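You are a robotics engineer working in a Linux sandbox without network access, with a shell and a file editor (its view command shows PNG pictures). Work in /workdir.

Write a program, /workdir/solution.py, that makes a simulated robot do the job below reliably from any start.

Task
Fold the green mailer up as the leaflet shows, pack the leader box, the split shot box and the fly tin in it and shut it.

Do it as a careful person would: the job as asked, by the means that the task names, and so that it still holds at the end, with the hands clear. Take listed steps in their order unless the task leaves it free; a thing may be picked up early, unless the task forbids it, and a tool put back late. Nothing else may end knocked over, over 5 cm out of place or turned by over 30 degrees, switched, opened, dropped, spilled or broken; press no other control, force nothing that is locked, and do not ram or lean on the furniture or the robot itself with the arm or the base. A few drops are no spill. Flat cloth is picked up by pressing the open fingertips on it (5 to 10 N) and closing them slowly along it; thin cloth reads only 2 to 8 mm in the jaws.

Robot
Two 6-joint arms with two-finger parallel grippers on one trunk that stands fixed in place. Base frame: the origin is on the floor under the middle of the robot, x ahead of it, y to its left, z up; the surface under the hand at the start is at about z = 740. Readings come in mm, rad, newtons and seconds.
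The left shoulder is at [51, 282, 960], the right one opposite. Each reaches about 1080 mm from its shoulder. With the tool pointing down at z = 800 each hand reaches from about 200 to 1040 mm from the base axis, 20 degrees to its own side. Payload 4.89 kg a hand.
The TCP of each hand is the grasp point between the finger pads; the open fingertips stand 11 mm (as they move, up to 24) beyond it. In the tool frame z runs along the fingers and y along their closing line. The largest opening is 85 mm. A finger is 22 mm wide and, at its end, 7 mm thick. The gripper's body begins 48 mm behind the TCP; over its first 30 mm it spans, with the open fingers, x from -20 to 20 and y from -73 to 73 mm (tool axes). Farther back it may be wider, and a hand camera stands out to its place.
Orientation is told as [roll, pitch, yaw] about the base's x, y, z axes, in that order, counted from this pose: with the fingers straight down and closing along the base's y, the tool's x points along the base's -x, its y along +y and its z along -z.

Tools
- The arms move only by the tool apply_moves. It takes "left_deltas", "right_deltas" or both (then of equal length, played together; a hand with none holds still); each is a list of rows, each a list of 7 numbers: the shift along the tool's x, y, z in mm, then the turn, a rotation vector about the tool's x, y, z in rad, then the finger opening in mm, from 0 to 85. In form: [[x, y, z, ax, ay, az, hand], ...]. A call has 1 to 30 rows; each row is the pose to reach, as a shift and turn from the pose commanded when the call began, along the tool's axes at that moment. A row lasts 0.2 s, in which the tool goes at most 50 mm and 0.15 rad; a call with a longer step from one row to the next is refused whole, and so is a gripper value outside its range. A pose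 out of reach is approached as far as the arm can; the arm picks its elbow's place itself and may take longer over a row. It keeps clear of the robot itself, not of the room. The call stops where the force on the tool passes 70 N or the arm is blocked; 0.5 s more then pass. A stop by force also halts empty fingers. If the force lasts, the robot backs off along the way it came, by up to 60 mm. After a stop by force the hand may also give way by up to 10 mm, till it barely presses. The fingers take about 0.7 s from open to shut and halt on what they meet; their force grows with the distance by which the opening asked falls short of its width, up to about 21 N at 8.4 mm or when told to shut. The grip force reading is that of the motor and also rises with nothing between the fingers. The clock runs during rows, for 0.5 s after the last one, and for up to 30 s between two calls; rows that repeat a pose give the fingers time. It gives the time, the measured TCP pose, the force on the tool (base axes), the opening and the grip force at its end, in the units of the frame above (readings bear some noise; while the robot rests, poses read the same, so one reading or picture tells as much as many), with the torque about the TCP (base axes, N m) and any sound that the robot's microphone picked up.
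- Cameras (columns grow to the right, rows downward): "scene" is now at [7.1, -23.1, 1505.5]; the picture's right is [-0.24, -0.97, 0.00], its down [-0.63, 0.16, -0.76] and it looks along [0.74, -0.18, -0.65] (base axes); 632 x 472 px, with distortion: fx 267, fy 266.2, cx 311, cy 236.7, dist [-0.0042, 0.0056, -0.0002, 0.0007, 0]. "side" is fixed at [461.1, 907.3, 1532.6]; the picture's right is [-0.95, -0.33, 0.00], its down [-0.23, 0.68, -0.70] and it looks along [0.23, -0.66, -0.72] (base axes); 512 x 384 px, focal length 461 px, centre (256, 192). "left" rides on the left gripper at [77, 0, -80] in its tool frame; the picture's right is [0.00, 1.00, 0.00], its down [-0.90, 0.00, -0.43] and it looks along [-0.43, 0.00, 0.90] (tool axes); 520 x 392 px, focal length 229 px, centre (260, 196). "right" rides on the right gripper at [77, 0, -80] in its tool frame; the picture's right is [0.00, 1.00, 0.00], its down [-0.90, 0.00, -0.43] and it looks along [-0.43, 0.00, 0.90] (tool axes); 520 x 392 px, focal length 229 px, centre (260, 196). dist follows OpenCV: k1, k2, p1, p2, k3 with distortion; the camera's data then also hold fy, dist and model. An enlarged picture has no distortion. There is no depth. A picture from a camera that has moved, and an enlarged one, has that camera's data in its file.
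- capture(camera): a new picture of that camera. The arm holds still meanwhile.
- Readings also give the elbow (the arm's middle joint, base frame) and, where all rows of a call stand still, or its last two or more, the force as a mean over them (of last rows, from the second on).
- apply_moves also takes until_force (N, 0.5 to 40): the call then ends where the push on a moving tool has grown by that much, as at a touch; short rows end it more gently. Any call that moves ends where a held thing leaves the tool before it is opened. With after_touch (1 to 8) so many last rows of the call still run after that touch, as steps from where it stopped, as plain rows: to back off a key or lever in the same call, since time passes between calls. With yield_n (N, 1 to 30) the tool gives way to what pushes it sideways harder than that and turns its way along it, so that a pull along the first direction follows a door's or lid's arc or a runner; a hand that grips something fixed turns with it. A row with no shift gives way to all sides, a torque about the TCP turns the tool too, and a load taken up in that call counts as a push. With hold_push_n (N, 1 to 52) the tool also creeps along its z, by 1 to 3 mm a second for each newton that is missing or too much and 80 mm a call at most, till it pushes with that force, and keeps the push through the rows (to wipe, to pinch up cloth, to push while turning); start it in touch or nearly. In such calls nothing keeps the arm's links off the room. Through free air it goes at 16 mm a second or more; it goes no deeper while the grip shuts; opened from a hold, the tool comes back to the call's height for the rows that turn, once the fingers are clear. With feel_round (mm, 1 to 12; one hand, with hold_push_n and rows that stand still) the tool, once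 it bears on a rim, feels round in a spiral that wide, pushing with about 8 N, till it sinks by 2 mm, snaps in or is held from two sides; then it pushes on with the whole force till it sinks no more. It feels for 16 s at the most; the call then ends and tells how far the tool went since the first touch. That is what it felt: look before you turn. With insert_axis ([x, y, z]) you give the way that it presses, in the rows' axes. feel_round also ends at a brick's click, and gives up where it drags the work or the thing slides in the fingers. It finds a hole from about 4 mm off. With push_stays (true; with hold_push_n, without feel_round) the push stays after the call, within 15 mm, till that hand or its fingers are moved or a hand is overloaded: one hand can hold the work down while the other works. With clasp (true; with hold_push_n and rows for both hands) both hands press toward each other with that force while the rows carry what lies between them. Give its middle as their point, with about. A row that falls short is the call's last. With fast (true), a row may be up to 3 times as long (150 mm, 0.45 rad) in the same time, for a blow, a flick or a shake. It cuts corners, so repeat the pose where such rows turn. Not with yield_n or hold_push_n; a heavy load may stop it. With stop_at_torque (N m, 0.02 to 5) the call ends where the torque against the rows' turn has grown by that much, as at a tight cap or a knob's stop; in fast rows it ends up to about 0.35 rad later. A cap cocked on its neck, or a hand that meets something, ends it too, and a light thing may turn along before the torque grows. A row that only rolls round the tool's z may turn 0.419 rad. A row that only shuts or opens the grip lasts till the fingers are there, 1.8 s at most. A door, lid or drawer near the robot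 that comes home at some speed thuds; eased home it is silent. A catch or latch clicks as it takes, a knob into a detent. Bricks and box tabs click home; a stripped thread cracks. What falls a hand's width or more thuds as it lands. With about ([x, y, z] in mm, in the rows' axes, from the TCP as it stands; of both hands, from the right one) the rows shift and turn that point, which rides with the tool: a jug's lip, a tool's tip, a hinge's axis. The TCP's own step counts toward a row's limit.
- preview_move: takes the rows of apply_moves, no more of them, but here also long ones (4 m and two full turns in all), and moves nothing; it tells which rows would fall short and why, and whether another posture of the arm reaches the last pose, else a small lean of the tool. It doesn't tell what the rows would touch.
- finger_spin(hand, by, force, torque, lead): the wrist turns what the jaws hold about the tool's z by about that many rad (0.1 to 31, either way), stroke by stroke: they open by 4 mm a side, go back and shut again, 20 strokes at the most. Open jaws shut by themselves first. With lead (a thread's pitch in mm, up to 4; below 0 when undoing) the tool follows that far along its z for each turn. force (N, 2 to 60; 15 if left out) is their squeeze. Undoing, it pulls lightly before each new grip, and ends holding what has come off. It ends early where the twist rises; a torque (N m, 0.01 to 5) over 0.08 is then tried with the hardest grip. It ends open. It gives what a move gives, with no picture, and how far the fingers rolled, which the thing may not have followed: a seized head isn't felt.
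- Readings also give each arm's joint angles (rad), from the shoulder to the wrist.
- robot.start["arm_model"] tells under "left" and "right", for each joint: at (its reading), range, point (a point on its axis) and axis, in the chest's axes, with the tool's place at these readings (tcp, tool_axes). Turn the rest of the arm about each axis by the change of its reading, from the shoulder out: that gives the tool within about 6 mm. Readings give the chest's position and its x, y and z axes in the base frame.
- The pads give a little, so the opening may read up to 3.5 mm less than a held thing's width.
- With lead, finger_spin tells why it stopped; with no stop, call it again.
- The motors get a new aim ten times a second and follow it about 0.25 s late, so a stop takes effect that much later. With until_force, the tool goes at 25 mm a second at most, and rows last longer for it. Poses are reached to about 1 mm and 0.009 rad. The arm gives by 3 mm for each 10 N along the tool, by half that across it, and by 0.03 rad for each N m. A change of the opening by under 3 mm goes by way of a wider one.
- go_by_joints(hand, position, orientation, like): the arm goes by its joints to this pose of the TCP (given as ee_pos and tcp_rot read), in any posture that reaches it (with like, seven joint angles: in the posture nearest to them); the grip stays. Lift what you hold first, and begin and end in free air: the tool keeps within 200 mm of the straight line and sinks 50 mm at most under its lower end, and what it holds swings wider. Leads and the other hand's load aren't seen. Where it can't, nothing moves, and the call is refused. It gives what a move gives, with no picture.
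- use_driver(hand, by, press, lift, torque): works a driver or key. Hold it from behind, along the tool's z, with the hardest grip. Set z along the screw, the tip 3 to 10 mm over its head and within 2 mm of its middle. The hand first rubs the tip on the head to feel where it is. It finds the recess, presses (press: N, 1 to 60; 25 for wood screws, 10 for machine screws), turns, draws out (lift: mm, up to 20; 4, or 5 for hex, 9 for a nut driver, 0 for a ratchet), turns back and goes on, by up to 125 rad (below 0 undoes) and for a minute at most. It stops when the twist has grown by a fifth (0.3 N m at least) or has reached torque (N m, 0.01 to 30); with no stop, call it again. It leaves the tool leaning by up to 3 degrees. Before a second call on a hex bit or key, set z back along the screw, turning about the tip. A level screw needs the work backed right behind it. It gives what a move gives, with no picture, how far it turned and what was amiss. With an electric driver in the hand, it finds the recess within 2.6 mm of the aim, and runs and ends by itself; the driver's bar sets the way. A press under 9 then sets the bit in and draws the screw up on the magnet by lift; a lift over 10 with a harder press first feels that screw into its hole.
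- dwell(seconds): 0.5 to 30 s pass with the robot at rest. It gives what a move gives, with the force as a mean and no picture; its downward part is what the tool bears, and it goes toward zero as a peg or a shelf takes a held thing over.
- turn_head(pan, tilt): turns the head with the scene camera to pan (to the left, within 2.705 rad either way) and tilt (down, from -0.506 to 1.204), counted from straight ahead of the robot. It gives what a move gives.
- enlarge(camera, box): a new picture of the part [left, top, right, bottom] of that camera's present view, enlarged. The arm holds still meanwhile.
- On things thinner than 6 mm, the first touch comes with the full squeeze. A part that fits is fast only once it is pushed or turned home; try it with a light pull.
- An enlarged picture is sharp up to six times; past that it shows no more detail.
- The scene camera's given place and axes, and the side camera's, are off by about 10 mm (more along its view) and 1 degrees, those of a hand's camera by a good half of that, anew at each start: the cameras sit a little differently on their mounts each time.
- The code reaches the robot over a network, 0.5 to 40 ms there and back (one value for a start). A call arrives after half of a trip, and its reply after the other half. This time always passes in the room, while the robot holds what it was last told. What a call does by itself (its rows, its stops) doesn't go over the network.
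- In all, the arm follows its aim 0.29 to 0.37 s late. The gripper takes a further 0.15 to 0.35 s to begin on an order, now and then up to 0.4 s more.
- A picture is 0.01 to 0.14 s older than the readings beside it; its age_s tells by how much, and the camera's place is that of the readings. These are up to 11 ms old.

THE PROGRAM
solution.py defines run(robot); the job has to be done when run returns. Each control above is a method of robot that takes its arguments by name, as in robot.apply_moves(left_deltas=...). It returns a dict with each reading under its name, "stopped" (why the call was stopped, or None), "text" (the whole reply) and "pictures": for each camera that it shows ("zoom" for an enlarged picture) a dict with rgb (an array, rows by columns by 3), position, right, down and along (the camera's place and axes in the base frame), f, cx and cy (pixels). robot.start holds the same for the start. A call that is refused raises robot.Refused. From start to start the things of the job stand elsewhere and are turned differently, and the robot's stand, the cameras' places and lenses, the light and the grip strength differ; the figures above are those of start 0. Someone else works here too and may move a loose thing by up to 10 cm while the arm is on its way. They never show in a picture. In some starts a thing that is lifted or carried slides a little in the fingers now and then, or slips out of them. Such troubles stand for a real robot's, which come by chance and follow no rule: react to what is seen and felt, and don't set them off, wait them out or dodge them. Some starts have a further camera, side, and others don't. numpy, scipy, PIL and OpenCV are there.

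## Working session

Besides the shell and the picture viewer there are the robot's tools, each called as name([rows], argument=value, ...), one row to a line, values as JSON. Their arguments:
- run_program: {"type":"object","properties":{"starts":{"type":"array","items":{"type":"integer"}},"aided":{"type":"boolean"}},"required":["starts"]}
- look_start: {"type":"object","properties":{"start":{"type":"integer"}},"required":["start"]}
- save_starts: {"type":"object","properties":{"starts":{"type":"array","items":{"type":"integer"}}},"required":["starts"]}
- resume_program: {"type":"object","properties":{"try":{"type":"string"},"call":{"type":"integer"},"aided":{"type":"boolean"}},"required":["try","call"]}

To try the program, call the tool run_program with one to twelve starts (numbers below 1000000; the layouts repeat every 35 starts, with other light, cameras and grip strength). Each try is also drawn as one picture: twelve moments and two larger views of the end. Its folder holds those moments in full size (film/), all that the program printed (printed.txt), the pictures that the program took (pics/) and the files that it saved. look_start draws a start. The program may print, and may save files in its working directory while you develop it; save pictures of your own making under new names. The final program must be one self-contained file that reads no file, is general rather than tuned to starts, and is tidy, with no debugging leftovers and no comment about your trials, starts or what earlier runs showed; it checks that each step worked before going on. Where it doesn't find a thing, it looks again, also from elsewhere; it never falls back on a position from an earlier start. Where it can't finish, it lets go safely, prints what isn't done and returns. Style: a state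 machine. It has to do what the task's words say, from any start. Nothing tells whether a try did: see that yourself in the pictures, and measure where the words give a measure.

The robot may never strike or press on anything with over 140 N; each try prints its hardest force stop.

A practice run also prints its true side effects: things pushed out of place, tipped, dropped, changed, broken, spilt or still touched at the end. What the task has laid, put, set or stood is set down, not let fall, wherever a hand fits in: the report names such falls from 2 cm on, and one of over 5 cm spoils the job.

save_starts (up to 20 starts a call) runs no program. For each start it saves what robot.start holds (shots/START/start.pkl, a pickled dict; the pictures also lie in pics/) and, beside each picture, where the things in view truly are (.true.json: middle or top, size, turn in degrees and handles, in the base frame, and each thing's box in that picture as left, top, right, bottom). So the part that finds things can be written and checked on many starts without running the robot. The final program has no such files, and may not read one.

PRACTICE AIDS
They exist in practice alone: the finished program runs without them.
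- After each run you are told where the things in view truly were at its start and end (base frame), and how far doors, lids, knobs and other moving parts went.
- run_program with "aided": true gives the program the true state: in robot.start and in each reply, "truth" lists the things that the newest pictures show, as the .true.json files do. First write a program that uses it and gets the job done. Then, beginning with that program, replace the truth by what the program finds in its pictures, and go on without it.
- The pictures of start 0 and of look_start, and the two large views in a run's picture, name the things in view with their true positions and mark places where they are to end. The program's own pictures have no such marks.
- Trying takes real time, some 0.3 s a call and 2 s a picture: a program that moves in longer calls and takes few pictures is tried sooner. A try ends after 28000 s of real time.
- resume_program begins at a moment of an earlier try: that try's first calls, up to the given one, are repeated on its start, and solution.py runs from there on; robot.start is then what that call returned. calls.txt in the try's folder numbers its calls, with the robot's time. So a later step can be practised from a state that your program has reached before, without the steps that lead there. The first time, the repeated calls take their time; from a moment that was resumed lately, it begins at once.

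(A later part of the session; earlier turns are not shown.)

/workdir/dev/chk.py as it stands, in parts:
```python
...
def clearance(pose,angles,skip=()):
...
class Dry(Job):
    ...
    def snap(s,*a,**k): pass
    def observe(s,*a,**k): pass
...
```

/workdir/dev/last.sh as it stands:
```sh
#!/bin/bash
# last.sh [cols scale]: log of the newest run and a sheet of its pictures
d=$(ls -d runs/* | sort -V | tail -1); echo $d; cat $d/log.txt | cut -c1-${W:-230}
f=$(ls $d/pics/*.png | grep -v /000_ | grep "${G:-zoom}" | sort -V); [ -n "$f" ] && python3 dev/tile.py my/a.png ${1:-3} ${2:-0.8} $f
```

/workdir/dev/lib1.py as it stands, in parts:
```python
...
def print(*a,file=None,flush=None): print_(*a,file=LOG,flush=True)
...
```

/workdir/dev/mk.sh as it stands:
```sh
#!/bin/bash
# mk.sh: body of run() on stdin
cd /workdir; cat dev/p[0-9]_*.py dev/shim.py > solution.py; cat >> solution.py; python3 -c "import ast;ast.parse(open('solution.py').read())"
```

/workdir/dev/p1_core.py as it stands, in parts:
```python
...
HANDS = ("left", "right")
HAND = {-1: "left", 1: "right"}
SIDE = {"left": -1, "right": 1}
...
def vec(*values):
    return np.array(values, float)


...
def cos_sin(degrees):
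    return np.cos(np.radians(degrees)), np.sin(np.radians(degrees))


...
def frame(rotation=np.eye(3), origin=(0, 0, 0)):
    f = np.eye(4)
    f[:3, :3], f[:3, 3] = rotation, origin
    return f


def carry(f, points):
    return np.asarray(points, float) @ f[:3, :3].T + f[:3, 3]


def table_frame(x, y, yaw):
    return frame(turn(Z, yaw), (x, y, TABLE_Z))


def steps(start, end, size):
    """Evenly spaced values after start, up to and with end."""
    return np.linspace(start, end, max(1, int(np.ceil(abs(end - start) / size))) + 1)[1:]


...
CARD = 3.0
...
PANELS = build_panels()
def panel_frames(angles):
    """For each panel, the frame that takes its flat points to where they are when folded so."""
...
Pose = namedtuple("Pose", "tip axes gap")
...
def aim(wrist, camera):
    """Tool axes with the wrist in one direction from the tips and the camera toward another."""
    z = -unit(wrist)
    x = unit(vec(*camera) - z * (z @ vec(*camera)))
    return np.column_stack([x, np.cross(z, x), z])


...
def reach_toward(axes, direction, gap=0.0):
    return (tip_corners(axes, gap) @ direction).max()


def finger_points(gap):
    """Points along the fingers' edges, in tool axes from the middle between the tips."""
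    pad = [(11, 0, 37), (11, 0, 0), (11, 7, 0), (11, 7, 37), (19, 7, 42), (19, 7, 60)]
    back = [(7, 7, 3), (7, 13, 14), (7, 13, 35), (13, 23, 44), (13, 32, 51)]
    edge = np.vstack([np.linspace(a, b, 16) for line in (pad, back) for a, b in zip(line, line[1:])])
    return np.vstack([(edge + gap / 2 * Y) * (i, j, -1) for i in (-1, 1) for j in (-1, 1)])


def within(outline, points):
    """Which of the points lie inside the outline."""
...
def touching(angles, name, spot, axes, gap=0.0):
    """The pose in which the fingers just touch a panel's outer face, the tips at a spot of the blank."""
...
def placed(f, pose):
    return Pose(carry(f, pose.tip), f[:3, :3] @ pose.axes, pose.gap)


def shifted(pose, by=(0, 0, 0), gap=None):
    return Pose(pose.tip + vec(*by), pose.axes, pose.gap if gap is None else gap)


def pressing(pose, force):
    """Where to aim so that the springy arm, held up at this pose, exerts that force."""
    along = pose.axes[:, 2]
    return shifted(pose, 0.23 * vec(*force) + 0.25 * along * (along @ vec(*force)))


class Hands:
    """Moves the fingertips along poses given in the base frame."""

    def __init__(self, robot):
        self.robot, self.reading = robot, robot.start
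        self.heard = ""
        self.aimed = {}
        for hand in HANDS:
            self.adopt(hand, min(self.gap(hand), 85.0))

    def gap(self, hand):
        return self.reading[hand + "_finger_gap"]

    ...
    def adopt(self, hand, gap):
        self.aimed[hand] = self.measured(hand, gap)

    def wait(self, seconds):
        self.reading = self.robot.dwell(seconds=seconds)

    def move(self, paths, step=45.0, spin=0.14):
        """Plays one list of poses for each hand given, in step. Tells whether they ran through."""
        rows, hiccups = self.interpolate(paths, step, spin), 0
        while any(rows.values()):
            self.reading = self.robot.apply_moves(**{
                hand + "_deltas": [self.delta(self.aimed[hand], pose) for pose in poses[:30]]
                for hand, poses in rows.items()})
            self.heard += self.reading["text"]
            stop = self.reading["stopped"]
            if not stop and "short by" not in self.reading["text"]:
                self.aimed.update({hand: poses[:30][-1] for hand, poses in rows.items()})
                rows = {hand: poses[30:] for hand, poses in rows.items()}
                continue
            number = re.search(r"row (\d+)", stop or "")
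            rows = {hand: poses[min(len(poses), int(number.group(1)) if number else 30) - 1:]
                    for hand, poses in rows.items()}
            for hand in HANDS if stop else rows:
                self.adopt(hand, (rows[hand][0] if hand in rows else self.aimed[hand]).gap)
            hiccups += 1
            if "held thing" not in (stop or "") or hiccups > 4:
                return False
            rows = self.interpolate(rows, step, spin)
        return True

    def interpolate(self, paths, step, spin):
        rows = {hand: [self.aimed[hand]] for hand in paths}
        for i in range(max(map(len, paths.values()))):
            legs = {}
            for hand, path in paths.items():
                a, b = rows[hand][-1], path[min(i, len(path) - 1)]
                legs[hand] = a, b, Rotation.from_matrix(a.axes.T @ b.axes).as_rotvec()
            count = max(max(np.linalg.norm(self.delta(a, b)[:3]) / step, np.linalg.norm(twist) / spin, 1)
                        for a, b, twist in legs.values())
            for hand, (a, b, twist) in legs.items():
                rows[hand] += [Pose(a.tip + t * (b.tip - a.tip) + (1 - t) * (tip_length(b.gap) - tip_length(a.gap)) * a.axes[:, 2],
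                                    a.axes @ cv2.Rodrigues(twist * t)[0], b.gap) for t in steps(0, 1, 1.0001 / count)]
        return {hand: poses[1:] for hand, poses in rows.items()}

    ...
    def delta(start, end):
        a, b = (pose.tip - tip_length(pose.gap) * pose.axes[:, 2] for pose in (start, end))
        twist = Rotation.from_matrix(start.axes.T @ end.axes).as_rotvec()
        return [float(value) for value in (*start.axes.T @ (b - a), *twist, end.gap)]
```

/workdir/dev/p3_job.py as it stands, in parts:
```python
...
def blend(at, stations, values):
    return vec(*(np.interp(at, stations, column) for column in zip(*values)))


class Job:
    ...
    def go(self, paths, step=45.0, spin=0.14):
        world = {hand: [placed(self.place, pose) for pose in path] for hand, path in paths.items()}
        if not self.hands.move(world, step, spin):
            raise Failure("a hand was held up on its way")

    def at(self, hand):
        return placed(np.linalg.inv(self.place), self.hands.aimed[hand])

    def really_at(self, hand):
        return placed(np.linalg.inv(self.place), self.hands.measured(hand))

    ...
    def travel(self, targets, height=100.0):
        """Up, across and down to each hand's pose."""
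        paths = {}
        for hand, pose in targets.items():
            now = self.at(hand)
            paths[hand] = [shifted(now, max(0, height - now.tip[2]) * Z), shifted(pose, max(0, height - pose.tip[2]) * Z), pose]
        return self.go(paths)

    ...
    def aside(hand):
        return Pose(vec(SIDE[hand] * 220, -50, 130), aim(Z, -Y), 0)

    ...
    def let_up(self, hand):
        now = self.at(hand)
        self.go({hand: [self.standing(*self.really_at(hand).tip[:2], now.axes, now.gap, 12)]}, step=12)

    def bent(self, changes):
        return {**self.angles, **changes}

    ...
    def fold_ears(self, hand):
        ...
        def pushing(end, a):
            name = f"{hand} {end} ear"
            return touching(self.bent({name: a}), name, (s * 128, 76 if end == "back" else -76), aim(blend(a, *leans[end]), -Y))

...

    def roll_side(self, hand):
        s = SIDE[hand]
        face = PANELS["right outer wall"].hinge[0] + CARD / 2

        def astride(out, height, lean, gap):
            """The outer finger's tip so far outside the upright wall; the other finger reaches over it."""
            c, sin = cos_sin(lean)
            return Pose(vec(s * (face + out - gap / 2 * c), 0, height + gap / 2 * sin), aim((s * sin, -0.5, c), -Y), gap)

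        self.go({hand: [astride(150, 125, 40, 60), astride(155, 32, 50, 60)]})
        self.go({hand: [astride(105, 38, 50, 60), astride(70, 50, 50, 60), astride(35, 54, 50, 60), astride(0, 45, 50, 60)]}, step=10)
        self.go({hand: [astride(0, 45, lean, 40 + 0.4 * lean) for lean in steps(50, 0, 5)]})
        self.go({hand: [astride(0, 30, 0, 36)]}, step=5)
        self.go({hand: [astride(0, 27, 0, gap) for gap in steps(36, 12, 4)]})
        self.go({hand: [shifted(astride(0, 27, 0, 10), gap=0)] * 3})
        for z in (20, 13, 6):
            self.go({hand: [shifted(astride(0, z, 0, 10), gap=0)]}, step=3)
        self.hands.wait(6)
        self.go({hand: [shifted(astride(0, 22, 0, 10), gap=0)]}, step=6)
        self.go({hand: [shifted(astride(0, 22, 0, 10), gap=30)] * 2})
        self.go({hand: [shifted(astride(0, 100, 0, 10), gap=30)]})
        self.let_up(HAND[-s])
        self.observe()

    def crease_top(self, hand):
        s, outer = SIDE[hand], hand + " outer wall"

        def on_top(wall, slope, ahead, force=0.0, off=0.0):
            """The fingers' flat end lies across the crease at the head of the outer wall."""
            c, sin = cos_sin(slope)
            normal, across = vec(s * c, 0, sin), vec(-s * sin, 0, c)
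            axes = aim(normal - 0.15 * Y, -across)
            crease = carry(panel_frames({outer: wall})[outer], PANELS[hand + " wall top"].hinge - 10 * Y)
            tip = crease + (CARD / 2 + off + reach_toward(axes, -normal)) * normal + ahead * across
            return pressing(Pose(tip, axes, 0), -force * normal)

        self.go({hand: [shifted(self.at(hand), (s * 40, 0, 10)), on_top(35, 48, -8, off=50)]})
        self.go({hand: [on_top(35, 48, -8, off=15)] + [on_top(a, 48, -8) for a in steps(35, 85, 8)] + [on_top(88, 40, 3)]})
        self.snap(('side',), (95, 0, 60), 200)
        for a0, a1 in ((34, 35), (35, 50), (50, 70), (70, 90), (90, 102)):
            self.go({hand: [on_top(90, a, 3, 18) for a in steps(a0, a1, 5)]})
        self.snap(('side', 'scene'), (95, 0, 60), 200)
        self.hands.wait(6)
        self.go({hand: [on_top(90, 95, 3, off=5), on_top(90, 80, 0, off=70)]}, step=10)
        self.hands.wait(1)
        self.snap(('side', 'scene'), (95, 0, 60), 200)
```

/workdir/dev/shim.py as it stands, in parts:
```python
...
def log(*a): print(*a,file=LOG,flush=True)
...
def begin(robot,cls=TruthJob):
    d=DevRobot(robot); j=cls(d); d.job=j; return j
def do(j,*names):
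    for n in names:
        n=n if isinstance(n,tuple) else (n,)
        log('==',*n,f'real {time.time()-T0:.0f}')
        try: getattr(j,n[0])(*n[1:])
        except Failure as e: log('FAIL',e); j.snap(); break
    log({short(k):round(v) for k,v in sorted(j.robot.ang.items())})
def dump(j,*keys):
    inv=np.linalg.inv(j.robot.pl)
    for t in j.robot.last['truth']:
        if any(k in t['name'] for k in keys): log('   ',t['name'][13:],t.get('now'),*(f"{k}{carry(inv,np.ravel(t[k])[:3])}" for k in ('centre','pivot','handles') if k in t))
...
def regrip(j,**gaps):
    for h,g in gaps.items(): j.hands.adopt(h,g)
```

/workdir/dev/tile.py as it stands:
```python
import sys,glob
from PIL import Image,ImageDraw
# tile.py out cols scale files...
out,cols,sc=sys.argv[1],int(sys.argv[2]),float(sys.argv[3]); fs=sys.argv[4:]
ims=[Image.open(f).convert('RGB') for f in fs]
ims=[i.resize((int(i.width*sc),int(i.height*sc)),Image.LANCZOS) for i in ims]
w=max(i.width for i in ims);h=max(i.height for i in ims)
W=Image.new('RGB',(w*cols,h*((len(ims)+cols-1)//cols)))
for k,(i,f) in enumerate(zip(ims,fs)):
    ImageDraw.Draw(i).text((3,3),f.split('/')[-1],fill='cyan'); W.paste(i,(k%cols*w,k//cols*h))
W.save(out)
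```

```bash
cd /workdir; python3 - <<'EOF'
s=open('dev/p3_job.py').read()
a=s.index("        self.go({hand: [astride(150, 125, 40, 60)"); b=s.index("        self.let_up(HAND[-s])")
s=s[:a]+'''        self.go({hand: [astride(75, 130, 10, 60), astride(75, 45, 35, 60)]})
        self.go({hand: [astride(40, 45, 35, 60)]}, step=10)
        self.go({hand: [astride(20, 48, 35, 60)]}, step=10)
        self.go({hand: [astride(0, 48, 35, 60)]}, step=10)
        self.go({hand: [astride(0, 48, lean, 40 + lean * 4 / 7) for lean in steps(35, 0, 5)]})
        self.go({hand: [astride(0, 30, 0, 36)]}, step=5)
        self.go({hand: [astride(0, 27, 0, gap) for gap in steps(36, 20, 4)]})
        self.go({hand: [astride(0, 27, 0, gap) for gap in steps(20, 12, 4)]})
        self.go({hand: [shifted(astride(0, 27, 0, 10), gap=0)] * 3})
        self.hands.wait(3)
        self.go({hand: [shifted(astride(0, 27, 0, 10), gap=24)] * 2})
        self.go({hand: [shifted(astride(0, 100, 0, 10), gap=24)]})
'''+s[b:]
s=s.replace("        self.snap(('side',), (95, 0, 60), 200)\n","").replace("        self.snap(('side', 'scene'), (95, 0, 60), 200)\n","")
open('dev/p3_job.py','w').write(s)
EOF
dev/mk.sh <<'EOF'
def run(robot):
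    j=begin(robot); j.observe(); regrip(j,left=0,right=30)
    do(j,('crease_top','right'),('roll_side','right'),('snap',('scene',),(60,0,30),250))
EOF
```

```text
(no output)
```

resume_program(try="025_start16", call=78, aided=true)

```text
start 16: the program ran to its end; ended at 286 s after 25 calls; force stops 0; side effects: order box is still touched; picture: runs/028_start16/film.png
truly, at the start (base frame, mm): green mailer middle [701.0, -79.0, 741.0], turned -95.0 degrees; leader box middle [863.0, -352.0, 748.0], turned 107.0 degrees; green mailer inside top [705.0, -79.0, 743.0], turned -95.0 degrees; split shot box middle [573.0, -371.0, 748.0], turned -164.0 degrees; fly tin middle [615.0, 174.0, 749.0], turned -50.0 degrees; green mailer right inner wall middle [682.0, -277.0, 741.0], turned to -0.0 degrees (shut 90.0, open 0.0); green mailer right wall top middle [685.0, -243.0, 741.0], turned to -0.0 degrees (shut 90.0, open 0.0); green mailer right outer wall middle [688.0, -208.0, 741.0], turned to -0.0 degrees (shut 90.0, open 0.0); green mailer right front ear middle [608.0, -188.0, 741.0], turned to -0.0 degrees (shut 90.0, open 0.0); green mailer left inner wall middle [720.0, 119.0, 741.0], turned to -0.0 degrees (shut 90.0, open 0.0); green mailer left front ear middle [631.0, 46.0, 741.0], turned to -0.0 degrees (shut 90.0, open 0.0); green mailer left wall top middle [716.0, 85.0, 741.0], turned to -0.0 degrees (shut 90.0, open 0.0); green mailer left outer wall middle [713.0, 51.0, 741.0], turned to -0.0 degrees (shut 90.0, open 0.0); green mailer right back ear middle [771.0, -203.0, 741.0], turned to 0.0 degrees (shut 90.0, open 0.0); green mailer left back ear middle [793.0, 31.0, 741.0], turned to 0.0 degrees (shut 90.0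, open 0.0); green mailer front wall middle [618.0, -71.0, 741.0], turned to 0.0 degrees (shut 90.0, open 0.0)
truly, at the end (base frame, mm): green mailer middle [716.0, -65.0, 741.0], turned -94.0 degrees; leader box middle [863.0, -352.0, 748.0], turned 107.0 degrees; green mailer inside top [720.0, -65.0, 743.0], turned -94.0 degrees; split shot box middle [573.0, -371.0, 748.0], turned -164.0 degrees; fly tin middle [615.0, 174.0, 749.0], turned -50.0 degrees; green mailer right wall top middle [709.0, -160.0, 805.0], turned to 74.2 degrees (shut 90.0, open 0.0); green mailer back wall middle [769.0, -69.0, 773.0], turned to 86.1 degrees (shut 90.0, open 0.0); green mailer front wall middle [662.0, -62.0, 773.0], turned to 84.9 degrees (shut 90.0, open 0.0); green mailer left front ear middle [691.0, 31.0, 773.0], turned to 92.0 degrees (shut 90.0, open 0.0); green mailer left back ear middle [753.0, 28.0, 773.0], turned to 88.5 degrees (shut 90.0, open 0.0); green mailer right lid wing middle [766.0, -179.0, 854.0], turned to 0.0 degrees (shut 90.0, open 0.0); green mailer right inner wall middle [710.0, -156.0, 776.0], turned to 104.9 degrees (shut 90.0, open 0.0); green mailer right outer wall middle [709.0, -163.0, 773.0], turned to 89.7 degrees (shut 90.0, open 0.0); green mailer right front ear middle [678.0, -158.0, 773.0], turned to 89.4 degrees (shut 90.0, open 0.0); green mailer left outer wall middle [725.0, 64.0, 742.0], turned to 0.1 degrees (shut 90.0, open 0.0); green mailer right back ear middle [740.0, -162.0, 773.0], turned to 89.5 degrees (shut 90.0, open 0.0)
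truly, parts that move: green mailer right inner wall turns from 90 (shut) to 0 (open) degrees: -0 at the start, -0 to 111.2 on the way, 104.9 at the end; green mailer right wall top turns from 90 (shut) to 0 (open) degrees: -0 at the start, -0 to 94.5 on the way, 74.2 at the end; green mailer right outer wall turns from 90 (shut) to 0 (open) degrees: -0 at the start, -0 to 92.1 on the way, 89.7 at the end; green mailer right front ear turns from 90 (shut) to 0 (open) degrees: -0 at the start, -0 to 119.5 on the way, 89.4 at the end; green mailer left inner wall turns from 90 (shut) to 0 (open) degrees: -0 at the start, -0 to -0 on the way, -0 at the end; green mailer left front ear turns from 90 (shut) to 0 (open) degrees: -0 at the start, -0 to 92 on the way, 92 at the end; green mailer left wall top turns from 90 (shut) to 0 (open) degrees: -0 at the start, -0.1 to -0 on the way, -0.1 at the end; green mailer left outer wall turns from 90 (shut) to 0 (open) degrees: -0 at the start, -0 to 0.1 on the way, 0.1 at the end
```

```bash
cd /workdir; dev/last.sh 3 0.7 | tail -n +11
```

```text
 9 t259 fL(-3,-4,27) R(111,-8,135.4)g0 | lbe=88 llw=1 rfe=89 riw=23 rwt=50
 10 t260 fL(-4,-3,27) | 
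== roll_side right real 60
 11 t264 fL(-4,-3,28) R(150,0,62.2)g61 | rbe=87 riw=26 row=52 rwt=54
 12 t265 fL(-3,-3,28) R(115,0,61.3)g61 | riw=28 row=76 rwt=61
 13 t267 fL(-3,-3,26) R(94,0,63.3)g61 | rbe=88 row=80 rwt=60
 14 t269 fL(-3,-2,27) R(76,0,64.2)g61 fR(5,-0,2) | rbe=93 rfe=92 riw=26 row=90 rwt=53
 15 t271 fL(-3,-2,28) R(80,0,47.0)g40 | rbe=89 rfe=89 riw=43 rwt=84
 16 t274 fL(-3,-2,26) R(81,0,29.0)g38 fR(1,-2,-1) | rbe=90 rfe=90 riw=50 rwt=94
 17 t276 fL(-3,-2,27) R(89,1,27.8)g22 fR(-0,3,3) | rbe=89 rfe=89 riw=70 row=89 rwt=93
 18 t277 fL(-3,-1,27) R(92,1,29.2)g16 fR(-4,3,5) | riw=94 rwt=76
 19 t278 fL(-2,-2,27) R(95,1,29.1)g9 fR(-3,0,6) | rbe=90 rfe=90 riw=111 row=90 rwt=69
 20 t282 fL(-2,-3,26) fR(-1,-0,7) | 
 21 t284 fL(-3,-2,27) R(95,1,26.7)g24 | riw=105 rwt=74
 22 t286 fL(-3,-1,28) R(96,-1,101.3)g24 | 
 23 t286 L(-33,3,3.7)g0 fL(1,-2,9) | rfe=89
== snap ('scene',) (60, 0, 30) 250 real 122
{'B': 86, 'F': 85, 'lbe': 88, 'lfe': 92, 'llw': 1, 'low': 0, 'lwt': 0, 'lid': 1, 'rbe': 90, 'rfe': 89, 'riw': 105, 'rlw': 0, 'row': 90, 'rwt': 74}
```

View /workdir/my/a.png

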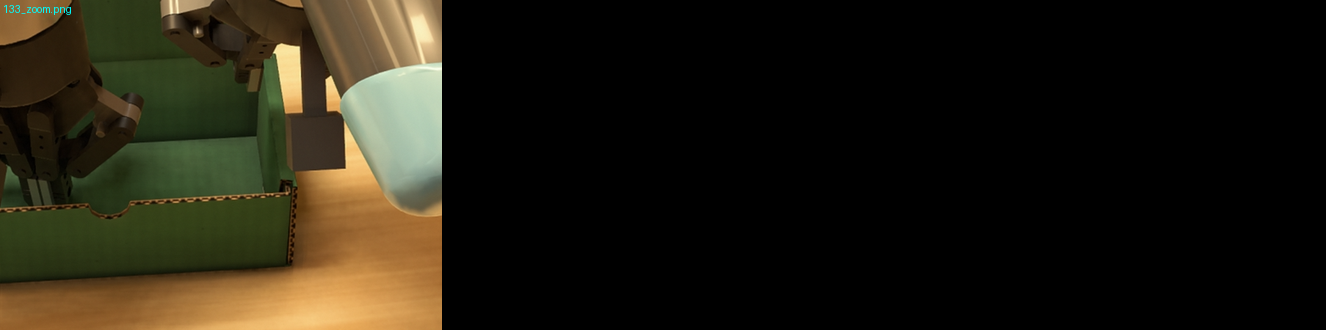

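```bash
cd /workdir; tail -5 runs/028_start16/calls.txt; dev/mk.sh <<'EOF'
def run(robot):
    j=begin(robot); j.observe(); regrip(j,left=0,right=30)
    j.let_up=lambda h:None
    do(j,('crease_top','right'),('roll_side','right'))
    log(j.hands.reading['text']); log([k for k in j.hands.reading]); log(re.findall('.*(?:click|sound).*',j.hands.heard))
    p=Pose(vec(94,-5,66),aim(Z,-Y),0)
    j.go({'right':[shifted(p,20*Z)]*2})
    for f in (0,5,10,20,30):
        j.go({'right':[pressing(p,-f*Z)]},step=4); dump(j,'right inner','right wall')
    j.hands.wait(5)
    j.go({'right':[shifted(p,40*Z)]},step=10); j.hands.wait(3)
    log(re.findall('.*(?:click|sound).*',j.hands.heard))
    j.snap(('scene',),(70,0,20),150)
EOF
```

```text
99 284.5 s apply_moves
100 285.5 s apply_moves
101 286.3 s apply_moves
102 286.4 s capture
103 286.4 s enlarge
```

resume_program(try="025_start16", call=78, aided=true)

```text
start 16: the program ran to its end; ended at 303 s after 34 calls; force stops 0; side effects: order box is still touched; picture: runs/029_start16/film.png
truly, at the start (base frame, mm): green mailer middle [701.0, -79.0, 741.0], turned -95.0 degrees; leader box middle [863.0, -352.0, 748.0], turned 107.0 degrees; green mailer inside top [705.0, -79.0, 743.0], turned -95.0 degrees; split shot box middle [573.0, -371.0, 748.0], turned -164.0 degrees; fly tin middle [615.0, 174.0, 749.0], turned -50.0 degrees; green mailer right inner wall middle [682.0, -277.0, 741.0], turned to -0.0 degrees (shut 90.0, open 0.0); green mailer right wall top middle [685.0, -243.0, 741.0], turned to -0.0 degrees (shut 90.0, open 0.0); green mailer right outer wall middle [688.0, -208.0, 741.0], turned to -0.0 degrees (shut 90.0, open 0.0); green mailer right front ear middle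 [608.0, -188.0, 741.0], turned to -0.0 degrees (shut 90.0, open 0.0); green mailer left inner wall middle [720.0, 119.0, 741.0], turned to -0.0 degrees (shut 90.0, open 0.0); green mailer left front ear middle [631.0, 46.0, 741.0], turned to -0.0 degrees (shut 90.0, open 0.0); green mailer left wall top middle [716.0, 85.0, 741.0], turned to -0.0 degrees (shut 90.0, open 0.0); green mailer left outer wall middle [713.0, 51.0, 741.0], turned to -0.0 degrees (shut 90.0, open 0.0); green mailer right back ear middle [771.0, -203.0, 741.0], turned to 0.0 degrees (shut 90.0, open 0.0); green mailer left back ear middle [793.0, 31.0, 741.0], turned to 0.0 degrees (shut 90.0, open 0.0); green mailer front wall middle [618.0, -71.0, 741.0], turned to 0.0 degrees (shut 90.0, open 0.0)
truly, at the end (base frame, mm): green mailer middle [716.0, -65.0, 741.0], turned -94.0 degrees; leader box middle [863.0, -352.0, 748.0], turned 107.0 degrees; green mailer inside top [720.0, -65.0, 743.0], turned -94.0 degrees; split shot box middle [573.0, -371.0, 748.0], turned -164.0 degrees; fly tin middle [615.0, 174.0, 749.0], turned -50.0 degrees; green mailer back wall middle [770.0, -68.0, 773.0], turned to 85.4 degrees (shut 90.0, open 0.0); green mailer right wall top middle [710.0, -160.0, 804.0], turned to 93.9 degrees (shut 90.0, open 0.0); green mailer front wall middle [662.0, -61.0, 773.0], turned to 84.9 degrees (shut 90.0, open 0.0); green mailer left front ear middle [691.0, 31.0, 773.0], turned to 91.8 degrees (shut 90.0, open 0.0); green mailer left back ear middle [754.0, 28.0, 773.0], turned to 88.4 degrees (shut 90.0, open 0.0); green mailer right lid wing middle [768.0, -179.0, 854.0], turned to 0.0 degrees (shut 90.0, open 0.0); green mailer right inner wall middle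 [710.0, -156.0, 773.0], turned to 85.4 degrees (shut 90.0, open 0.0); green mailer right outer wall middle [709.0, -163.0, 773.0], turned to 89.5 degrees (shut 90.0, open 0.0); green mailer right front ear middle [678.0, -158.0, 773.0], turned to 89.4 degrees (shut 90.0, open 0.0); green mailer left outer wall middle [725.0, 65.0, 742.0], turned to 0.7 degrees (shut 90.0, open 0.0); green mailer right back ear middle [741.0, -162.0, 773.0], turned to 89.4 degrees (shut 90.0, open 0.0)
truly, parts that move: green mailer right inner wall turns from 90 (shut) to 0 (open) degrees: -0 at the start, -0 to 111 on the way, 85.4 at the end; green mailer right wall top turns from 90 (shut) to 0 (open) degrees: -0 at the start, -0 to 95.1 on the way, 93.9 at the end; green mailer right outer wall turns from 90 (shut) to 0 (open) degrees: -0 at the start, -0 to 92.1 on the way, 89.5 at the end; green mailer right front ear turns from 90 (shut) to 0 (open) degrees: -0 at the start, -0 to 119.5 on the way, 89.4 at the end; green mailer left inner wall turns from 90 (shut) to 0 (open) degrees: -0 at the start, -0 to -0 on the way, -0 at the end; green mailer left front ear turns from 90 (shut) to 0 (open) degrees: -0 at the start, -0 to 92 on the way, 91.8 at the end; green mailer left wall top turns from 90 (shut) to 0 (open) degrees: -0 at the start, -0.1 to -0 on the way, -0.1 at the end; green mailer left outer wall turns from 90 (shut) to 0 (open) degrees: -0 at the start, -0 to 0.9 on the way, 0.7 at the end
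```

```bash
cd /workdir; dev/last.sh 3 1 | tail -n +20
```

```text
 17 t274 fL(-1,0,3) R(82,-1,29.8)g36 | M=(716,-63,-94,0) riw=52 rwt=95
 18 t276 fL(0,1,4) R(89,-1,27.1)g22 | M=(715,-65,-94,0) rbe=89 rfe=89 riw=69 row=89 rwt=93
 19 t278 fL(0,1,3) R(93,-1,28.7)g16 fR(0,-1,4) | M=(715,-66,-94,0) low=1 riw=96 rwt=76
 20 t279 fL(-2,-1,4) R(95,-0,28.5)g9 fR(-1,-0,3) | B=85 M=(716,-65,-94,0) rbe=90 rfe=90 riw=111 row=90 rwt=69
 21 t282 fL(-1,-1,4) fR(0,2,3) | 
 22 t284 fL(-0,-1,4) R(95,-1,27.7)g24 | rfe=89 riw=105 rwt=74
 23 t285 fL(0,-0,4) R(95,1,99.1)g24 | rbe=89
{'B': 85, 'F': 85, 'lbe': 88, 'lfe': 92, 'llw': 1, 'low': 1, 'lwt': 0, 'lid': 1, 'rbe': 89, 'rfe': 89, 'riw': 105, 'rlw': 0, 'row': 90, 'rwt': 74}
time: 284.9
left_ee_pos: [718.2, -30.1, 767.8]
left_tcp_rot: [-0.051, -0.12, -0.358]
left_ft_force: [-0.4, -0.3, 3.6]
left_ft_torque: [0.01, 0.06, 0.02]
left_finger_gap: 0.1
left_gripper_force: 31.9
left_joint angles: [0.417, 0.908, 0.0, 1.278, 2.309, 1.527, 0.059]
left_elbow: [361.8, 280.1, 1220.8]
right_ee_pos: [698.5, -159.4, 860.4]
right_tcp_rot: [0.002, -0.462, -0.071]
right_ft_force: [-0.8, -0.5, -0.9]
right_ft_torque: [0.03, 0.03, 0.04]
right_finger_gap: 24.0
right_gripper_force: 0.0
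right_joint angles: [0.241, 0.552, 0.0, 1.843, 2.84, 1.707, 0.281]
right_elbow: [271.4, -361.6, 1320.6]
right joints allow a turn about the tool's z of: [2.793, -3.316]
chest position: [-0.2, 0.0, 960.0]
chest axes: [[1.0, 0.0, 0.0001], [0.0, 1.0, 0.0], [-0.0001, 0.0, 1.0]]
head pan, tilt: [-0.131, 0.817]
['stopped', 'text', 'time', 'left_ee_pos', 'left_tcp_rot', 'left_ft_force', 'left_ft_torque', 'left_finger_gap', 'left_gripper_force', 'left_joint angles', 'left_elbow', 'right_ee_pos', 'right_tcp_rot', 'right_ft_force', 'right_ft
[]
 24 t286 fL(-1,-1,4) R(94,-5,86.0)g0 | riw=104 rwt=75
 25 t288 fL(1,-1,4) R(94,-5,67.0)g0 fR(1,-1,2) | riw=98 rwt=81 heard: click
    right wall top 81.0 centre[95.5 -0.2 65. ] pivot[98.5  0.  64. ]
    right inner wall 98.3 centre[91.5 -0.5 35. ] pivot[92.5 -0.4 66. ] handles[91.5 -0.5 12. ]
 26 t289 fL(0,0,3) R(94,-5,66.8)g0 fR(-1,-2,6) | 
    right wall top 81.0 centre[95.5 -0.2 65. ] pivot[98.5  0.  64. ]
    right inner wall 98.3 centre[91.5 -0.5 35. ] pivot[92.5 -0.4 66. ] handles[91.5 -0.5 12. ]
 27 t290 fL(-0,-1,2) R(94,-5,66.0)g0 fR(-0,-1,11) | rbe=90 rfe=90 riw=93 rwt=86
    right wall top 86.5 centre[95.4 -0.2 65. ] pivot[98.4  0.  64. ]
    right inner wall 92.9 centre[91.4 -0.5 34. ] pivot[91.4 -0.5 65. ] handles[91.4 -0.5 11. ]
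 28 t291 fL(-0,0,3) R(93,-5,65.4)g0 fR(-1,-3,18) | riw=86 rwt=93
    right wall top 93.0 centre[94.4 -0.3 64. ] pivot[98.4  0.  64. ]
    right inner wall 86.4 centre[91.4 -0.5 33. ] pivot[91.4 -0.5 64. ] handles[90.4 -0.5 10. ]
 29 t292 fL(1,1,2) R(93,-4,65.1)g0 fR(3,-7,30) | riw=85 rwt=94
    right wall top 94.2 centre[94.5 -0.3 64. ] pivot[97.5 -0.  64. ]
    right inner wall 85.1 centre[91.4  0.5 33. ] pivot[91.5 -0.5 64. ] handles[90.4  0.5 10. ]
 30 t297 fR(2,-7,29) | 
 31 t299 fL(0,-0,4) R(94,-6,104.9)g0 | rbe=89 rfe=89
 32 t303 fL(-0,-0,3) | 
['heard: clicktime: 289.0']
```

```bash
cd /workdir
python3 - <<'EOF'
exec(open('/workdir/dev/chk.py').read())
s=1
leans = {"back": ([0, 50, 140], [(1.2 * s, 0, 1), (0.9 * s, -0.35, 1), (0.25 * s, -0.35, 1)]),
         "front": ([0, 90, 140], [(0.3 * s, -0.4, 1), (0.35 * s, -0.1, 1), (0.4 * s, -0.05, 1)])}
for end in ('back','front'):
  for a in (-35,-10,10,30,50,70,90,110,130,153):
    A={'front wall':85,'back wall':86,'right back ear':88,f'right {end} ear':a}
    p=touching(A,f'right {end} ear',(128,76 if end=='back' else -76),aim(blend(a,*leans[end]),-Y))
    W=p.tip+finger_points(0)@p.axes.T; q=carry(np.linalg.inv(panel_frames(A)[f'right {end} ear']),W); m=within(PANELS[f'right {end} ear'].outline,q)
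    print(end,a,p.tip,'contact',q[m][q[m][:,2].argmax()],{k:round(v) for k,v in clearance(p,A,('base',f'right {end} ear')).items() if v<14})
EOF
```

```text
back -35 [112.  93.  28.] contact [140.  96.   0.] {}
back -10 [126.  75.  26.] contact [139.  97.   0.] {'right lid wing/b': 9}
back 10 [131.  61.  24.] contact [126.  78.   0.] {'right lid wing/b': 12}
back 30 [130.  49.  24.] contact [128.  77.   0.] {'right lid wing/b': 9}
back 50 [124.  40.  25.] contact [128.  76.  -0.] {}
back 70 [115.  33.  26.] contact [128.  76.   0.] {}
back 90 [104.  27.  26.] contact [131.  75.   0.] {}
back 110 [90. 13. 23.] contact [126.  77.  -0.] {}
back 130 [80. 17. 22.] contact [128.  76.   0.] {}
back 153 [71. 26. 22.] contact [129.  76.  -0.] {}
front -35 [114. -84.  22.] contact [128. -76.  -0.] {}
front -10 [123. -72.  22.] contact [132. -75.   0.] {}
front 10 [131. -60.  21.] contact [125. -77.   0.] {}
front 30 [130. -49.  22.] contact [128. -76.   0.] {}
front 50 [123. -40.  24.] contact [128. -76.   0.] {}
front 70 [114. -33.  25.] contact [129. -76.   0.] {'front wall/f': 13}
front 90 [104. -19.  27.] contact [123. -91.   0.] {}
front 110 [ 92. -11.  27.] contact [128. -76.   0.] {'right back ear/f': 8, 'right front ear/b': 12}
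front 130 [ 81. -16.  26.] contact [128. -76.  -0.] {'right back ear/f': 14, 'right front ear/b': 8}
front 153 [ 72. -26.  25.] contact [129. -76.   0.] {'front wall/f': 8, 'front wall/b': 8, 'right front ear/b': 5}
```

```bash
cd /workdir; python3 - <<'EOF'
s=open('dev/p1_core.py').read()
a=s.index("    def move(self, paths"); b=s.index("    def interpolate(self")
s=s[:a]+'''    def move(self, paths, step=45.0, spin=0.14):
        """Plays one list of poses for each hand given, in step. Tells whether they ran through."""
        rows, hiccups = self.interpolate(paths, step, spin), 0
        while any(rows.values()):
            batch = {hand: poses[:self.ROWS] for hand, poses in rows.items()}
            self.note(self.robot.apply_moves(**{hand + "_deltas": [self.delta(self.aimed[hand], pose) for pose in poses]
                                                for hand, poses in batch.items()}))
            stop = self.reading["stopped"] or ""
            if not stop and "short by" not in self.reading["text"]:
                self.aimed.update({hand: poses[-1] for hand, poses in batch.items()})
                rows = {hand: poses[self.ROWS:] for hand, poses in rows.items()}
                continue
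            # A stop makes both hands go slack where they are, also one that was holding the work down.
            number = re.search(r"row (\\d+)", stop)
            reached = int(number.group(1)) if number else self.ROWS
            rows = {hand: rows[hand][min(len(rows[hand]), reached) - 1:] if hand in rows else [self.aimed[hand]]
                    for hand in (HANDS if stop else rows)}
            for hand, poses in rows.items():
                self.adopt(hand, poses[0].gap)
            hiccups += 1
            if "held thing" not in stop or hiccups > 6:
                return False
            rows = self.interpolate(rows, step, spin)
        return True

'''+s[b:]
s=s.replace('''    def wait(self, seconds):
        self.reading = self.robot.dwell(seconds=seconds)
''','''    def note(self, reading):
        self.reading = reading
        self.clicks += "click" in reading["text"]

    def wait(self, seconds):
        self.note(self.robot.dwell(seconds=seconds))
''').replace('self.heard = ""','self.clicks = 0').replace('''base frame."""

    def __init__(self, robot):''','''base frame."""
    ROWS = 30

    def __init__(self, robot):''')
open('dev/p1_core.py','w').write(s)

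s=open('dev/p3_job.py').read()
s=s.replace('''(s * 128, 76 if end == "back" else -76)''','''(s * np.interp(a, [50, 85, 115, 145], [128, 120, 120, 128]), 78 if end == "back" else -78)''')
a=s.index("    def roll_side(self"); 
s=s[:a]+'''    def crease_top(self, hand):
        s, outer = SIDE[hand], hand + " outer wall"

        def on_top(wall, slope, ahead, force=0.0, off=0.0):
            """The fingers' flat end lies across the crease at the head of the outer wall."""
            c, sin = cos_sin(slope)
            normal, across = vec(s * c, 0, sin), vec(-s * sin, 0, c)
            axes = aim(normal - 0.15 * Y, -across)
            crease = carry(panel_frames({outer: wall})[outer], PANELS[hand + " wall top"].hinge - 10 * Y)
            tip = crease + (CARD / 2 + off + reach_toward(axes, -normal)) * normal + ahead * across
            return pressing(Pose(tip, axes, 0), -force * normal)

        self.go({hand: [shifted(self.at(hand), (s * 40, 0, 10)), on_top(35, 48, -8, off=50)]})
        self.go({hand: [on_top(35, 48, -8, off=15)] + [on_top(a, 48, -8) for a in steps(35, 85, 8)] + [on_top(88, 40, 3)]})
        self.go({hand: [on_top(90, 35, 3, 8)] + [on_top(90, a, 3, 17) for a in steps(30, 98, 4)]})
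        self.hands.wait(8)
        self.go({hand: [on_top(90, 95, 3, off=5), on_top(90, 80, 0, off=70)]}, step=10)

    def roll_side(self, hand):
        s = SIDE[hand]
        face = PANELS["right outer wall"].hinge[0] + CARD / 2

        def astride(out, height, lean, gap):
            """The outer finger's tip so far outside the upright wall; the other finger reaches over it."""
            c, sin = cos_sin(lean)
            return Pose(vec(s * (face + out - gap / 2 * c), 0, height + gap / 2 * sin), aim((s * sin, -0.5, c), -Y), gap)

        self.go({hand: [astride(75, 130, 10, 60), astride(75, 45, 35, 60)]})
        self.go({hand: [astride(0, 48, 35, 60)] + [astride(0, 48, lean, 40 + lean * 4 / 7) for lean in steps(35, 0, 5)]}, step=10)
        self.go({hand: [astride(0, 30, 0, 36)]}, step=5)
        self.hands.wait(4)
        self.go({hand: [astride(0, 27, 0, gap) for gap in steps(36, 12, 4)]})
        self.go({hand: [shifted(astride(0, z, 0, 10), gap=0) for z in (27, 27, 24, 21, 18, 18)]})
        self.hands.wait(2)
        self.go({hand: [shifted(astride(0, z, 0, 10), gap=24) for z in (18, 18, 85)]})

    def seat_tab(self, hand):
        s = SIDE[hand]
        top = Pose(vec(s * 96, -8, 65.5), aim((0, -0.1, 1), s * X), 0)
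        self.go({hand: [shifted(top, 20 * Z)] * 2})
        self.go({hand: [pressing(top, -22 * Z)]}, step=4)
        self.hands.wait(1)
        self.go({hand: [shifted(top, 20 * Z)]}, step=10)
        self.go({hand: [self.aside(hand)]})
        self.let_up(HAND[-s])
        self.observe()

    def steady(self, hand):
        """Stands two fingertips on the top of that hand's side wall."""
        s = SIDE[hand]
        axes = aim((0.36 * s, 0, 1), s * X)
        pose = Pose(vec(s * 98.2, -17, 66) + 5 * axes[:, 0], axes, 50)
        self.travel({hand: shifted(pose, 10 * Z), HAND[-s]: self.aside(HAND[-s])})
        self.go({hand: [pressing(pose, -30 * Z)]}, step=5)

    def unsteady(self, hand):
        self.go({hand: [shifted(self.really_at(hand), 12 * Z, self.at(hand).gap)]}, step=8)
        self.go({hand: [shifted(self.at(hand), (SIDE[hand] * 60, -10, 20)), self.aside(hand)]})
        self.observe()

    def fold_wing(self, hand):
        s, name = SIDE[hand], hand + " lid wing"

        def pushing(a):
            wrist = blend(a, [0, 70, 150], [(1.2 * s, 0.1, 1), (s, -0.5, 1), (0.4 * s, -1.1, 1)])
            lid = np.interp(a, [0, 30, 150], [0, 4, -4])
            return touching(self.bent({name: a, "lid": lid}), name, (s * 128, 172), aim(wrist, -Y))

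        self.steady(HAND[-s])
        self.go({hand: [shifted(pushing(-35), (s * 70, -60, 0)), shifted(pushing(-35), s * 60 * X), pushing(-35)]})
        self.go({hand: [pushing(a) for a in steps(-35, 160, 8)]})
        self.hands.wait(9)
        self.go({hand: [pushing(a) for a in steps(160, 65, 12)] + [self.aside(hand)]})
        self.unsteady(HAND[-s])

    @staticmethod
    def spanning(hand, point, finger, lean, gap):
        """The jaws open along v with one fingertip, the near (1) or the far (-1), at a point."""
        c, s = cos_sin(lean)
        return Pose(point + finger * gap / 2 * vec(0, c, s), aim((0, -s, c), SIDE[hand] * X), gap)

    def on_lid(self, name, spot, lid, flap):
        return carry(panel_frames(self.bent({"lid": lid, "tuck flap": flap}))[name], (*spot, 0))

    def fold_flap(self, hand):
        s, name = SIDE[hand], "tuck flap"
        sag = 90 - self.angles["back wall"]

        def pinching(flap, gap, back=0.0):
            grip = Pose(vec(s * 10, 250 + back, CARD / 2), aim(Y, s * X), gap)
            return placed(panel_frames(self.bent({"lid": -flap / 16, name: flap}))[name], grip)

        def pushing(flap, lean, gap):
            return self.spanning(hand, self.on_lid(name, (s * 10, 250), -5, flap), -1, lean, gap)

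        self.steady(HAND[-s])
        self.travel({hand: pinching(0, 50, 40)}, height=245)
        self.go({hand: [pinching(0, 50)]}, step=12)
        self.go({hand: [pinching(0, gap) for gap in (30, 15, 0, 0, 0)]})
        self.go({hand: [pinching(a, 0) for a in steps(0, 80, 5)]})
        self.hands.wait(4)
        self.go({hand: [pushing(80, 75 - sag, gap) for gap in steps(3, 50, 6)]})
        self.go({hand: [pushing(80, lean, 50) for lean in steps(75 - sag, 30, 6)] + [pushing(a, 30, 50) for a in steps(80, 120, 6)]})
        self.hands.wait(6)
        self.go({hand: [pushing(a, 30, 50) for a in steps(120, 45, 10)] + [shifted(pushing(45, 30, 50), 25 * Z)]})

    def shut_lid(self, hand):
        s = SIDE[hand]
        level = 180 - self.angles["back wall"]

        def tucking(slope, flap):
            lean, gap = blend(slope, [24, 55, 90], [(26, 42), (0, 50), (0, 70)])
            return self.spanning(hand, self.on_lid("tuck flap", (s * 10, 245), level - slope, flap), 1, lean, gap)

        def closing(slope, lean, gap):
            return self.spanning(hand, self.on_lid("lid", (s * 10, 180), level - slope, 0), -1, lean, gap)

        self.go({hand: [shifted(tucking(level, 45), 25 * Z)]})
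        self.go({hand: [tucking(level, a) for a in steps(39, 112, 6)]})
        self.go({hand: [tucking(a, 112) for a in steps(level, 24, 3)]})
        self.go({hand: [closing(24, lean, gap) for lean, gap in ((22, 44), (16, 49), (10, 54), (4, 60))]})
        self.go({hand: [closing(a, 4, 60) for a in steps(24, 0, 3)] + [pressing(closing(0, 4, 60), -12 * Z)]}, step=4)
        self.hands.wait(12)
        self.go({hand: [shifted(closing(0, 4, 60), 60 * Z)]}, step=8)
        self.go({hand: [self.aside(hand)]})
        self.unsteady(HAND[-s])
        self.hands.wait(5)
'''
open('dev/p3_job.py','w').write(s)
EOF
cat > /tmp/c.py <<'EOF'
exec(open('/workdir/dev/chk.py').read())
A={'front wall':85,'back wall':86,**{f'{h} {e}':90 for h in HANDS for e in('front ear','back ear','outer wall','wall top','inner wall')}}
d=Dry(A,lim=9); d.world=table_frame(640,0,-90)
for h in ('right','left'):
    print('wing',h); d.skip=('base',h+' lid wing'); d.fold_wing(h); d.angles[h+' lid wing']=93
print('flap'); d.skip=('tuck flap',); d.fold_flap('left'); d.angles['tuck flap']=70
d.angles.update({'lid':94,'tuck flap':90}); print('shut'); d.shut_lid('left')
for a in range(-30,170,20):
    s=1; wrist = blend(a, [0, 70, 150], [(1.2 * s, 0.1, 1), (s, -0.5, 1), (0.4 * s, -1.1, 1)]); n='right lid wing'
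    B={**A,n:a}; p=touching(B,n,(128,172),aim(wrist,-Y)); W=p.tip+finger_points(0)@p.axes.T; q=carry(np.linalg.inv(panel_frames(B)[n]),W); m=within(PANELS[n].outline,q)
    print(a,p.tip,q[m][q[m][:,2].argmax()],{k:round(v) for k,v in clearance(p,B,(n,)).items() if v<14})
EOF
python3 /tmp/c.py | sed 's/right /r/g; s/left /l/g' | cut -c1-200
```

```text
wing right
 go 2 {'l:front wall/f': 4, 'l:louter wall/f': 0, 'l:lwall top/f': 0, 'l:linner wall/f': 0, 'l:lfront ear/f': 0, 'l:lback ear/f': 3, 'l:llid wing/b': 7}
 go 6 {'l:front wall/f': 5, 'l:louter wall/f': 1, 'l:lwall top/f': 0, 'l:linner wall/f': 0, 'l:lfront ear/f': 0, 'l:lback ear/f': 8, 'l:llid wing/b': 7}
 go 7 {'l:front wall/f': 8, 'l:louter wall/f': 4, 'l:lwall top/f': 3, 'l:linner wall/f': 6, 'l:lfront ear/f': 7}
wing left
 go 8 {'r:rlid wing/f': 6}
 go 9 {'r:front wall/f': 4, 'r:router wall/f': 0, 'r:rwall top/f': 0, 'r:rinner wall/f': 0, 'r:rfront ear/f': 0, 'r:rback ear/f': 3}
 go 13 {'r:front wall/f': 5, 'r:router wall/f': 1, 'r:rwall top/f': 0, 'r:rinner wall/f': 0, 'r:rfront ear/f': 0, 'r:rback ear/f': 8}
 go 14 {'r:front wall/f': 8, 'r:router wall/f': 4, 'r:rwall top/f': 3, 'r:rinner wall/f': 6, 'r:rfront ear/f': 7}
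flap
 go 15 {'r:rlid wing/f': 6}
 go 16 {'r:front wall/f': 4, 'r:router wall/f': 0, 'r:rwall top/f': 0, 'r:rinner wall/f': 0, 'r:rfront ear/f': 0, 'r:rback ear/f': 3}
shut
 go 26 {'l:lid/f': 5}
 go 28 {'l:lid/f': 0}
 go 29 {'l:lid/f': 2}
 go 31 {'r:front wall/f': 5, 'r:lid/f': 3, 'r:router wall/f': 1, 'r:rwall top/f': 0, 'r:rinner wall/f': 0, 'r:rfront ear/f': 0, 'r:rback ear/f': 8, 'r:rlid wing/f': 2}
 go 32 {'r:front wall/f': 8, 'r:router wall/f': 4, 'r:rwall top/f': 3, 'r:rinner wall/f': 6, 'r:rfront ear/f': 7}
-30 [114.  99. 123.] [141. 182.  -0.] {}
-10 [125.  81. 122.] [140. 184.   0.] {}
10 [130.  66. 119.] [126. 175.  -0.] {}
30 [128.  52. 119.] [127. 173.   0.] {}
50 [121.  41. 120.] [128. 172.   0.] {}
70 [110.  33. 122.] [128. 172.   0.] {}
90 [ 97.  28. 123.] [129. 172.   0.] {}
110 [ 81.  22. 121.] [136. 167.  -0.] {}
130 [ 65.  20. 115.] [127. 173.   0.] {}
150 [ 56.  30. 114.] [128. 172.  -0.] {}
```

```bash
cd /workdir; dev/mk.sh <<'EOF'
def run(robot):
    j=begin(robot); j.observe()
    do(j,'raise_front_wall','raise_back_wall'); j.hands.ROWS=7
    do(j,('fold_ears','right')); j.hands.ROWS=30
    side=lambda h:[(n,h) for n in('raise_side','crease_top','roll_side','seat_tab')]
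    do(j,('fold_ears','left'),'straighten_walls',*side('right'),*side('left'),('snap',('scene',)),('fold_wing','right'),('fold_wing','left'),('snap',('scene',)))
    j.hands.ROWS=6
    do(j,('fold_flap','left'),('shut_lid','left'),('snap',('scene','side'),(0,0,40),300))
EOF
```

```text
(no output)
```

run_program(starts=[16], aided=true)

```text
start 16: the program ran to its end; ended at 559 s after 204 calls; force stops 0; side effects: order box flap is still touched; picture: runs/030_start16/film.png
truly, at the start (base frame, mm): green mailer middle [701.0, -79.0, 741.0], turned -95.0 degrees; leader box middle [863.0, -352.0, 748.0], turned 107.0 degrees; green mailer inside top [705.0, -79.0, 743.0], turned -95.0 degrees; split shot box middle [573.0, -371.0, 748.0], turned -164.0 degrees; fly tin middle [615.0, 174.0, 749.0], turned -50.0 degrees; green mailer right inner wall middle [682.0, -277.0, 741.0], turned to -0.0 degrees (shut 90.0, open 0.0); green mailer right wall top middle [685.0, -243.0, 741.0], turned to -0.0 degrees (shut 90.0, open 0.0); green mailer right outer wall middle [688.0, -208.0, 741.0], turned to -0.0 degrees (shut 90.0, open 0.0); green mailer right front ear middle [608.0, -188.0, 741.0], turned to -0.0 degrees (shut 90.0, open 0.0); green mailer left inner wall middle [720.0, 119.0, 741.0], turned to -0.0 degrees (shut 90.0, open 0.0); green mailer left front ear middle [631.0, 46.0, 741.0], turned to -0.0 degrees (shut 90.0, open 0.0); green mailer left wall top middle [716.0, 85.0, 741.0], turned to -0.0 degrees (shut 90.0, open 0.0); green mailer left outer wall middle [713.0, 51.0, 741.0], turned to -0.0 degrees (shut 90.0, open 0.0); green mailer right back ear middle [771.0, -203.0, 741.0], turned to 0.0 degrees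 (shut 90.0, open 0.0); green mailer left back ear middle [793.0, 31.0, 741.0], turned to 0.0 degrees (shut 90.0, open 0.0); green mailer front wall middle [618.0, -71.0, 741.0], turned to 0.0 degrees (shut 90.0, open 0.0)
truly, at the end (base frame, mm): green mailer middle [742.0, 173.0, 742.0], turned -5.0 degrees; leader box middle [863.0, -352.0, 748.0], turned 107.0 degrees; green mailer inside top [742.0, 177.0, 743.0], turned -5.0 degrees; split shot box middle [573.0, -371.0, 748.0], turned -164.0 degrees; fly tin middle [615.0, 174.0, 749.0], turned -50.0 degrees; green mailer tuck flap middle [739.0, 140.0, 879.0], turned to -62.1 degrees (shut 90.0, open 0.0); green mailer lid middle [743.0, 183.0, 828.0], turned to 65.0 degrees (shut 90.0, open 0.0); green mailer left lid wing middle [657.0, 180.0, 808.0], turned to 95.0 degrees (shut 90.0, open 0.0); green mailer left wall top middle [647.0, 180.0, 805.0], turned to 90.0 degrees (shut 90.0, open 0.0); green mailer left front ear middle [644.0, 149.0, 774.0], turned to 89.4 degrees (shut 90.0, open 0.0); green mailer front wall middle [737.0, 118.0, 773.0], turned to 84.5 degrees (shut 90.0, open 0.0); green mailer left inner wall middle [651.0, 180.0, 774.0], turned to 89.3 degrees (shut 90.0, open 0.0); green mailer left outer wall middle [643.0, 181.0, 773.0], turned to 89.5 degrees (shut 90.0, open 0.0); green mailer left back ear middle [649.0, 211.0, 773.0], turned to 89.4 degrees (shut 90.0, open 0.0); green mailer back wall middle [746.0, 226.0, 773.0], turned to 86.9 degrees (shut 90.0, open 0.0); green mailer right lid wing middle [825.0, 166.0, 808.0], turned to 98.6 degrees (shut 90.0, open 0.0)
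truly, parts that move: green mailer right inner wall turns from 90 (shut) to 0 (open) degrees: -0 at the start, -0.1 to 110.4 on the way, 87.4 at the end; green mailer right wall top turns from 90 (shut) to 0 (open) degrees: -0 at the start, -3.1 to 93 on the way, 91.9 at the end; green mailer right outer wall turns from 90 (shut) to 0 (open) degrees: -0 at the start, -0.6 to 91.3 on the way, 89.5 at the end; green mailer right front ear turns from 90 (shut) to 0 (open) degrees: -0 at the start, -21.7 to 163.7 on the way, 89.4 at the end; green mailer left inner wall turns from 90 (shut) to 0 (open) degrees: -0 at the start, -0.1 to 105.3 on the way, 89.3 at the end; green mailer left front ear turns from 90 (shut) to 0 (open) degrees: -0 at the start, -21.7 to 167.8 on the way, 89.4 at the end; green mailer left wall top turns from 90 (shut) to 0 (open) degrees: -0 at the start, -3.1 to 93.1 on the way, 90 at the end; green mailer left outer wall turns from 90 (shut) to 0 (open) degrees: -0 at the start, -0.1 to 90.7 on the way, 89.5 at the end
```

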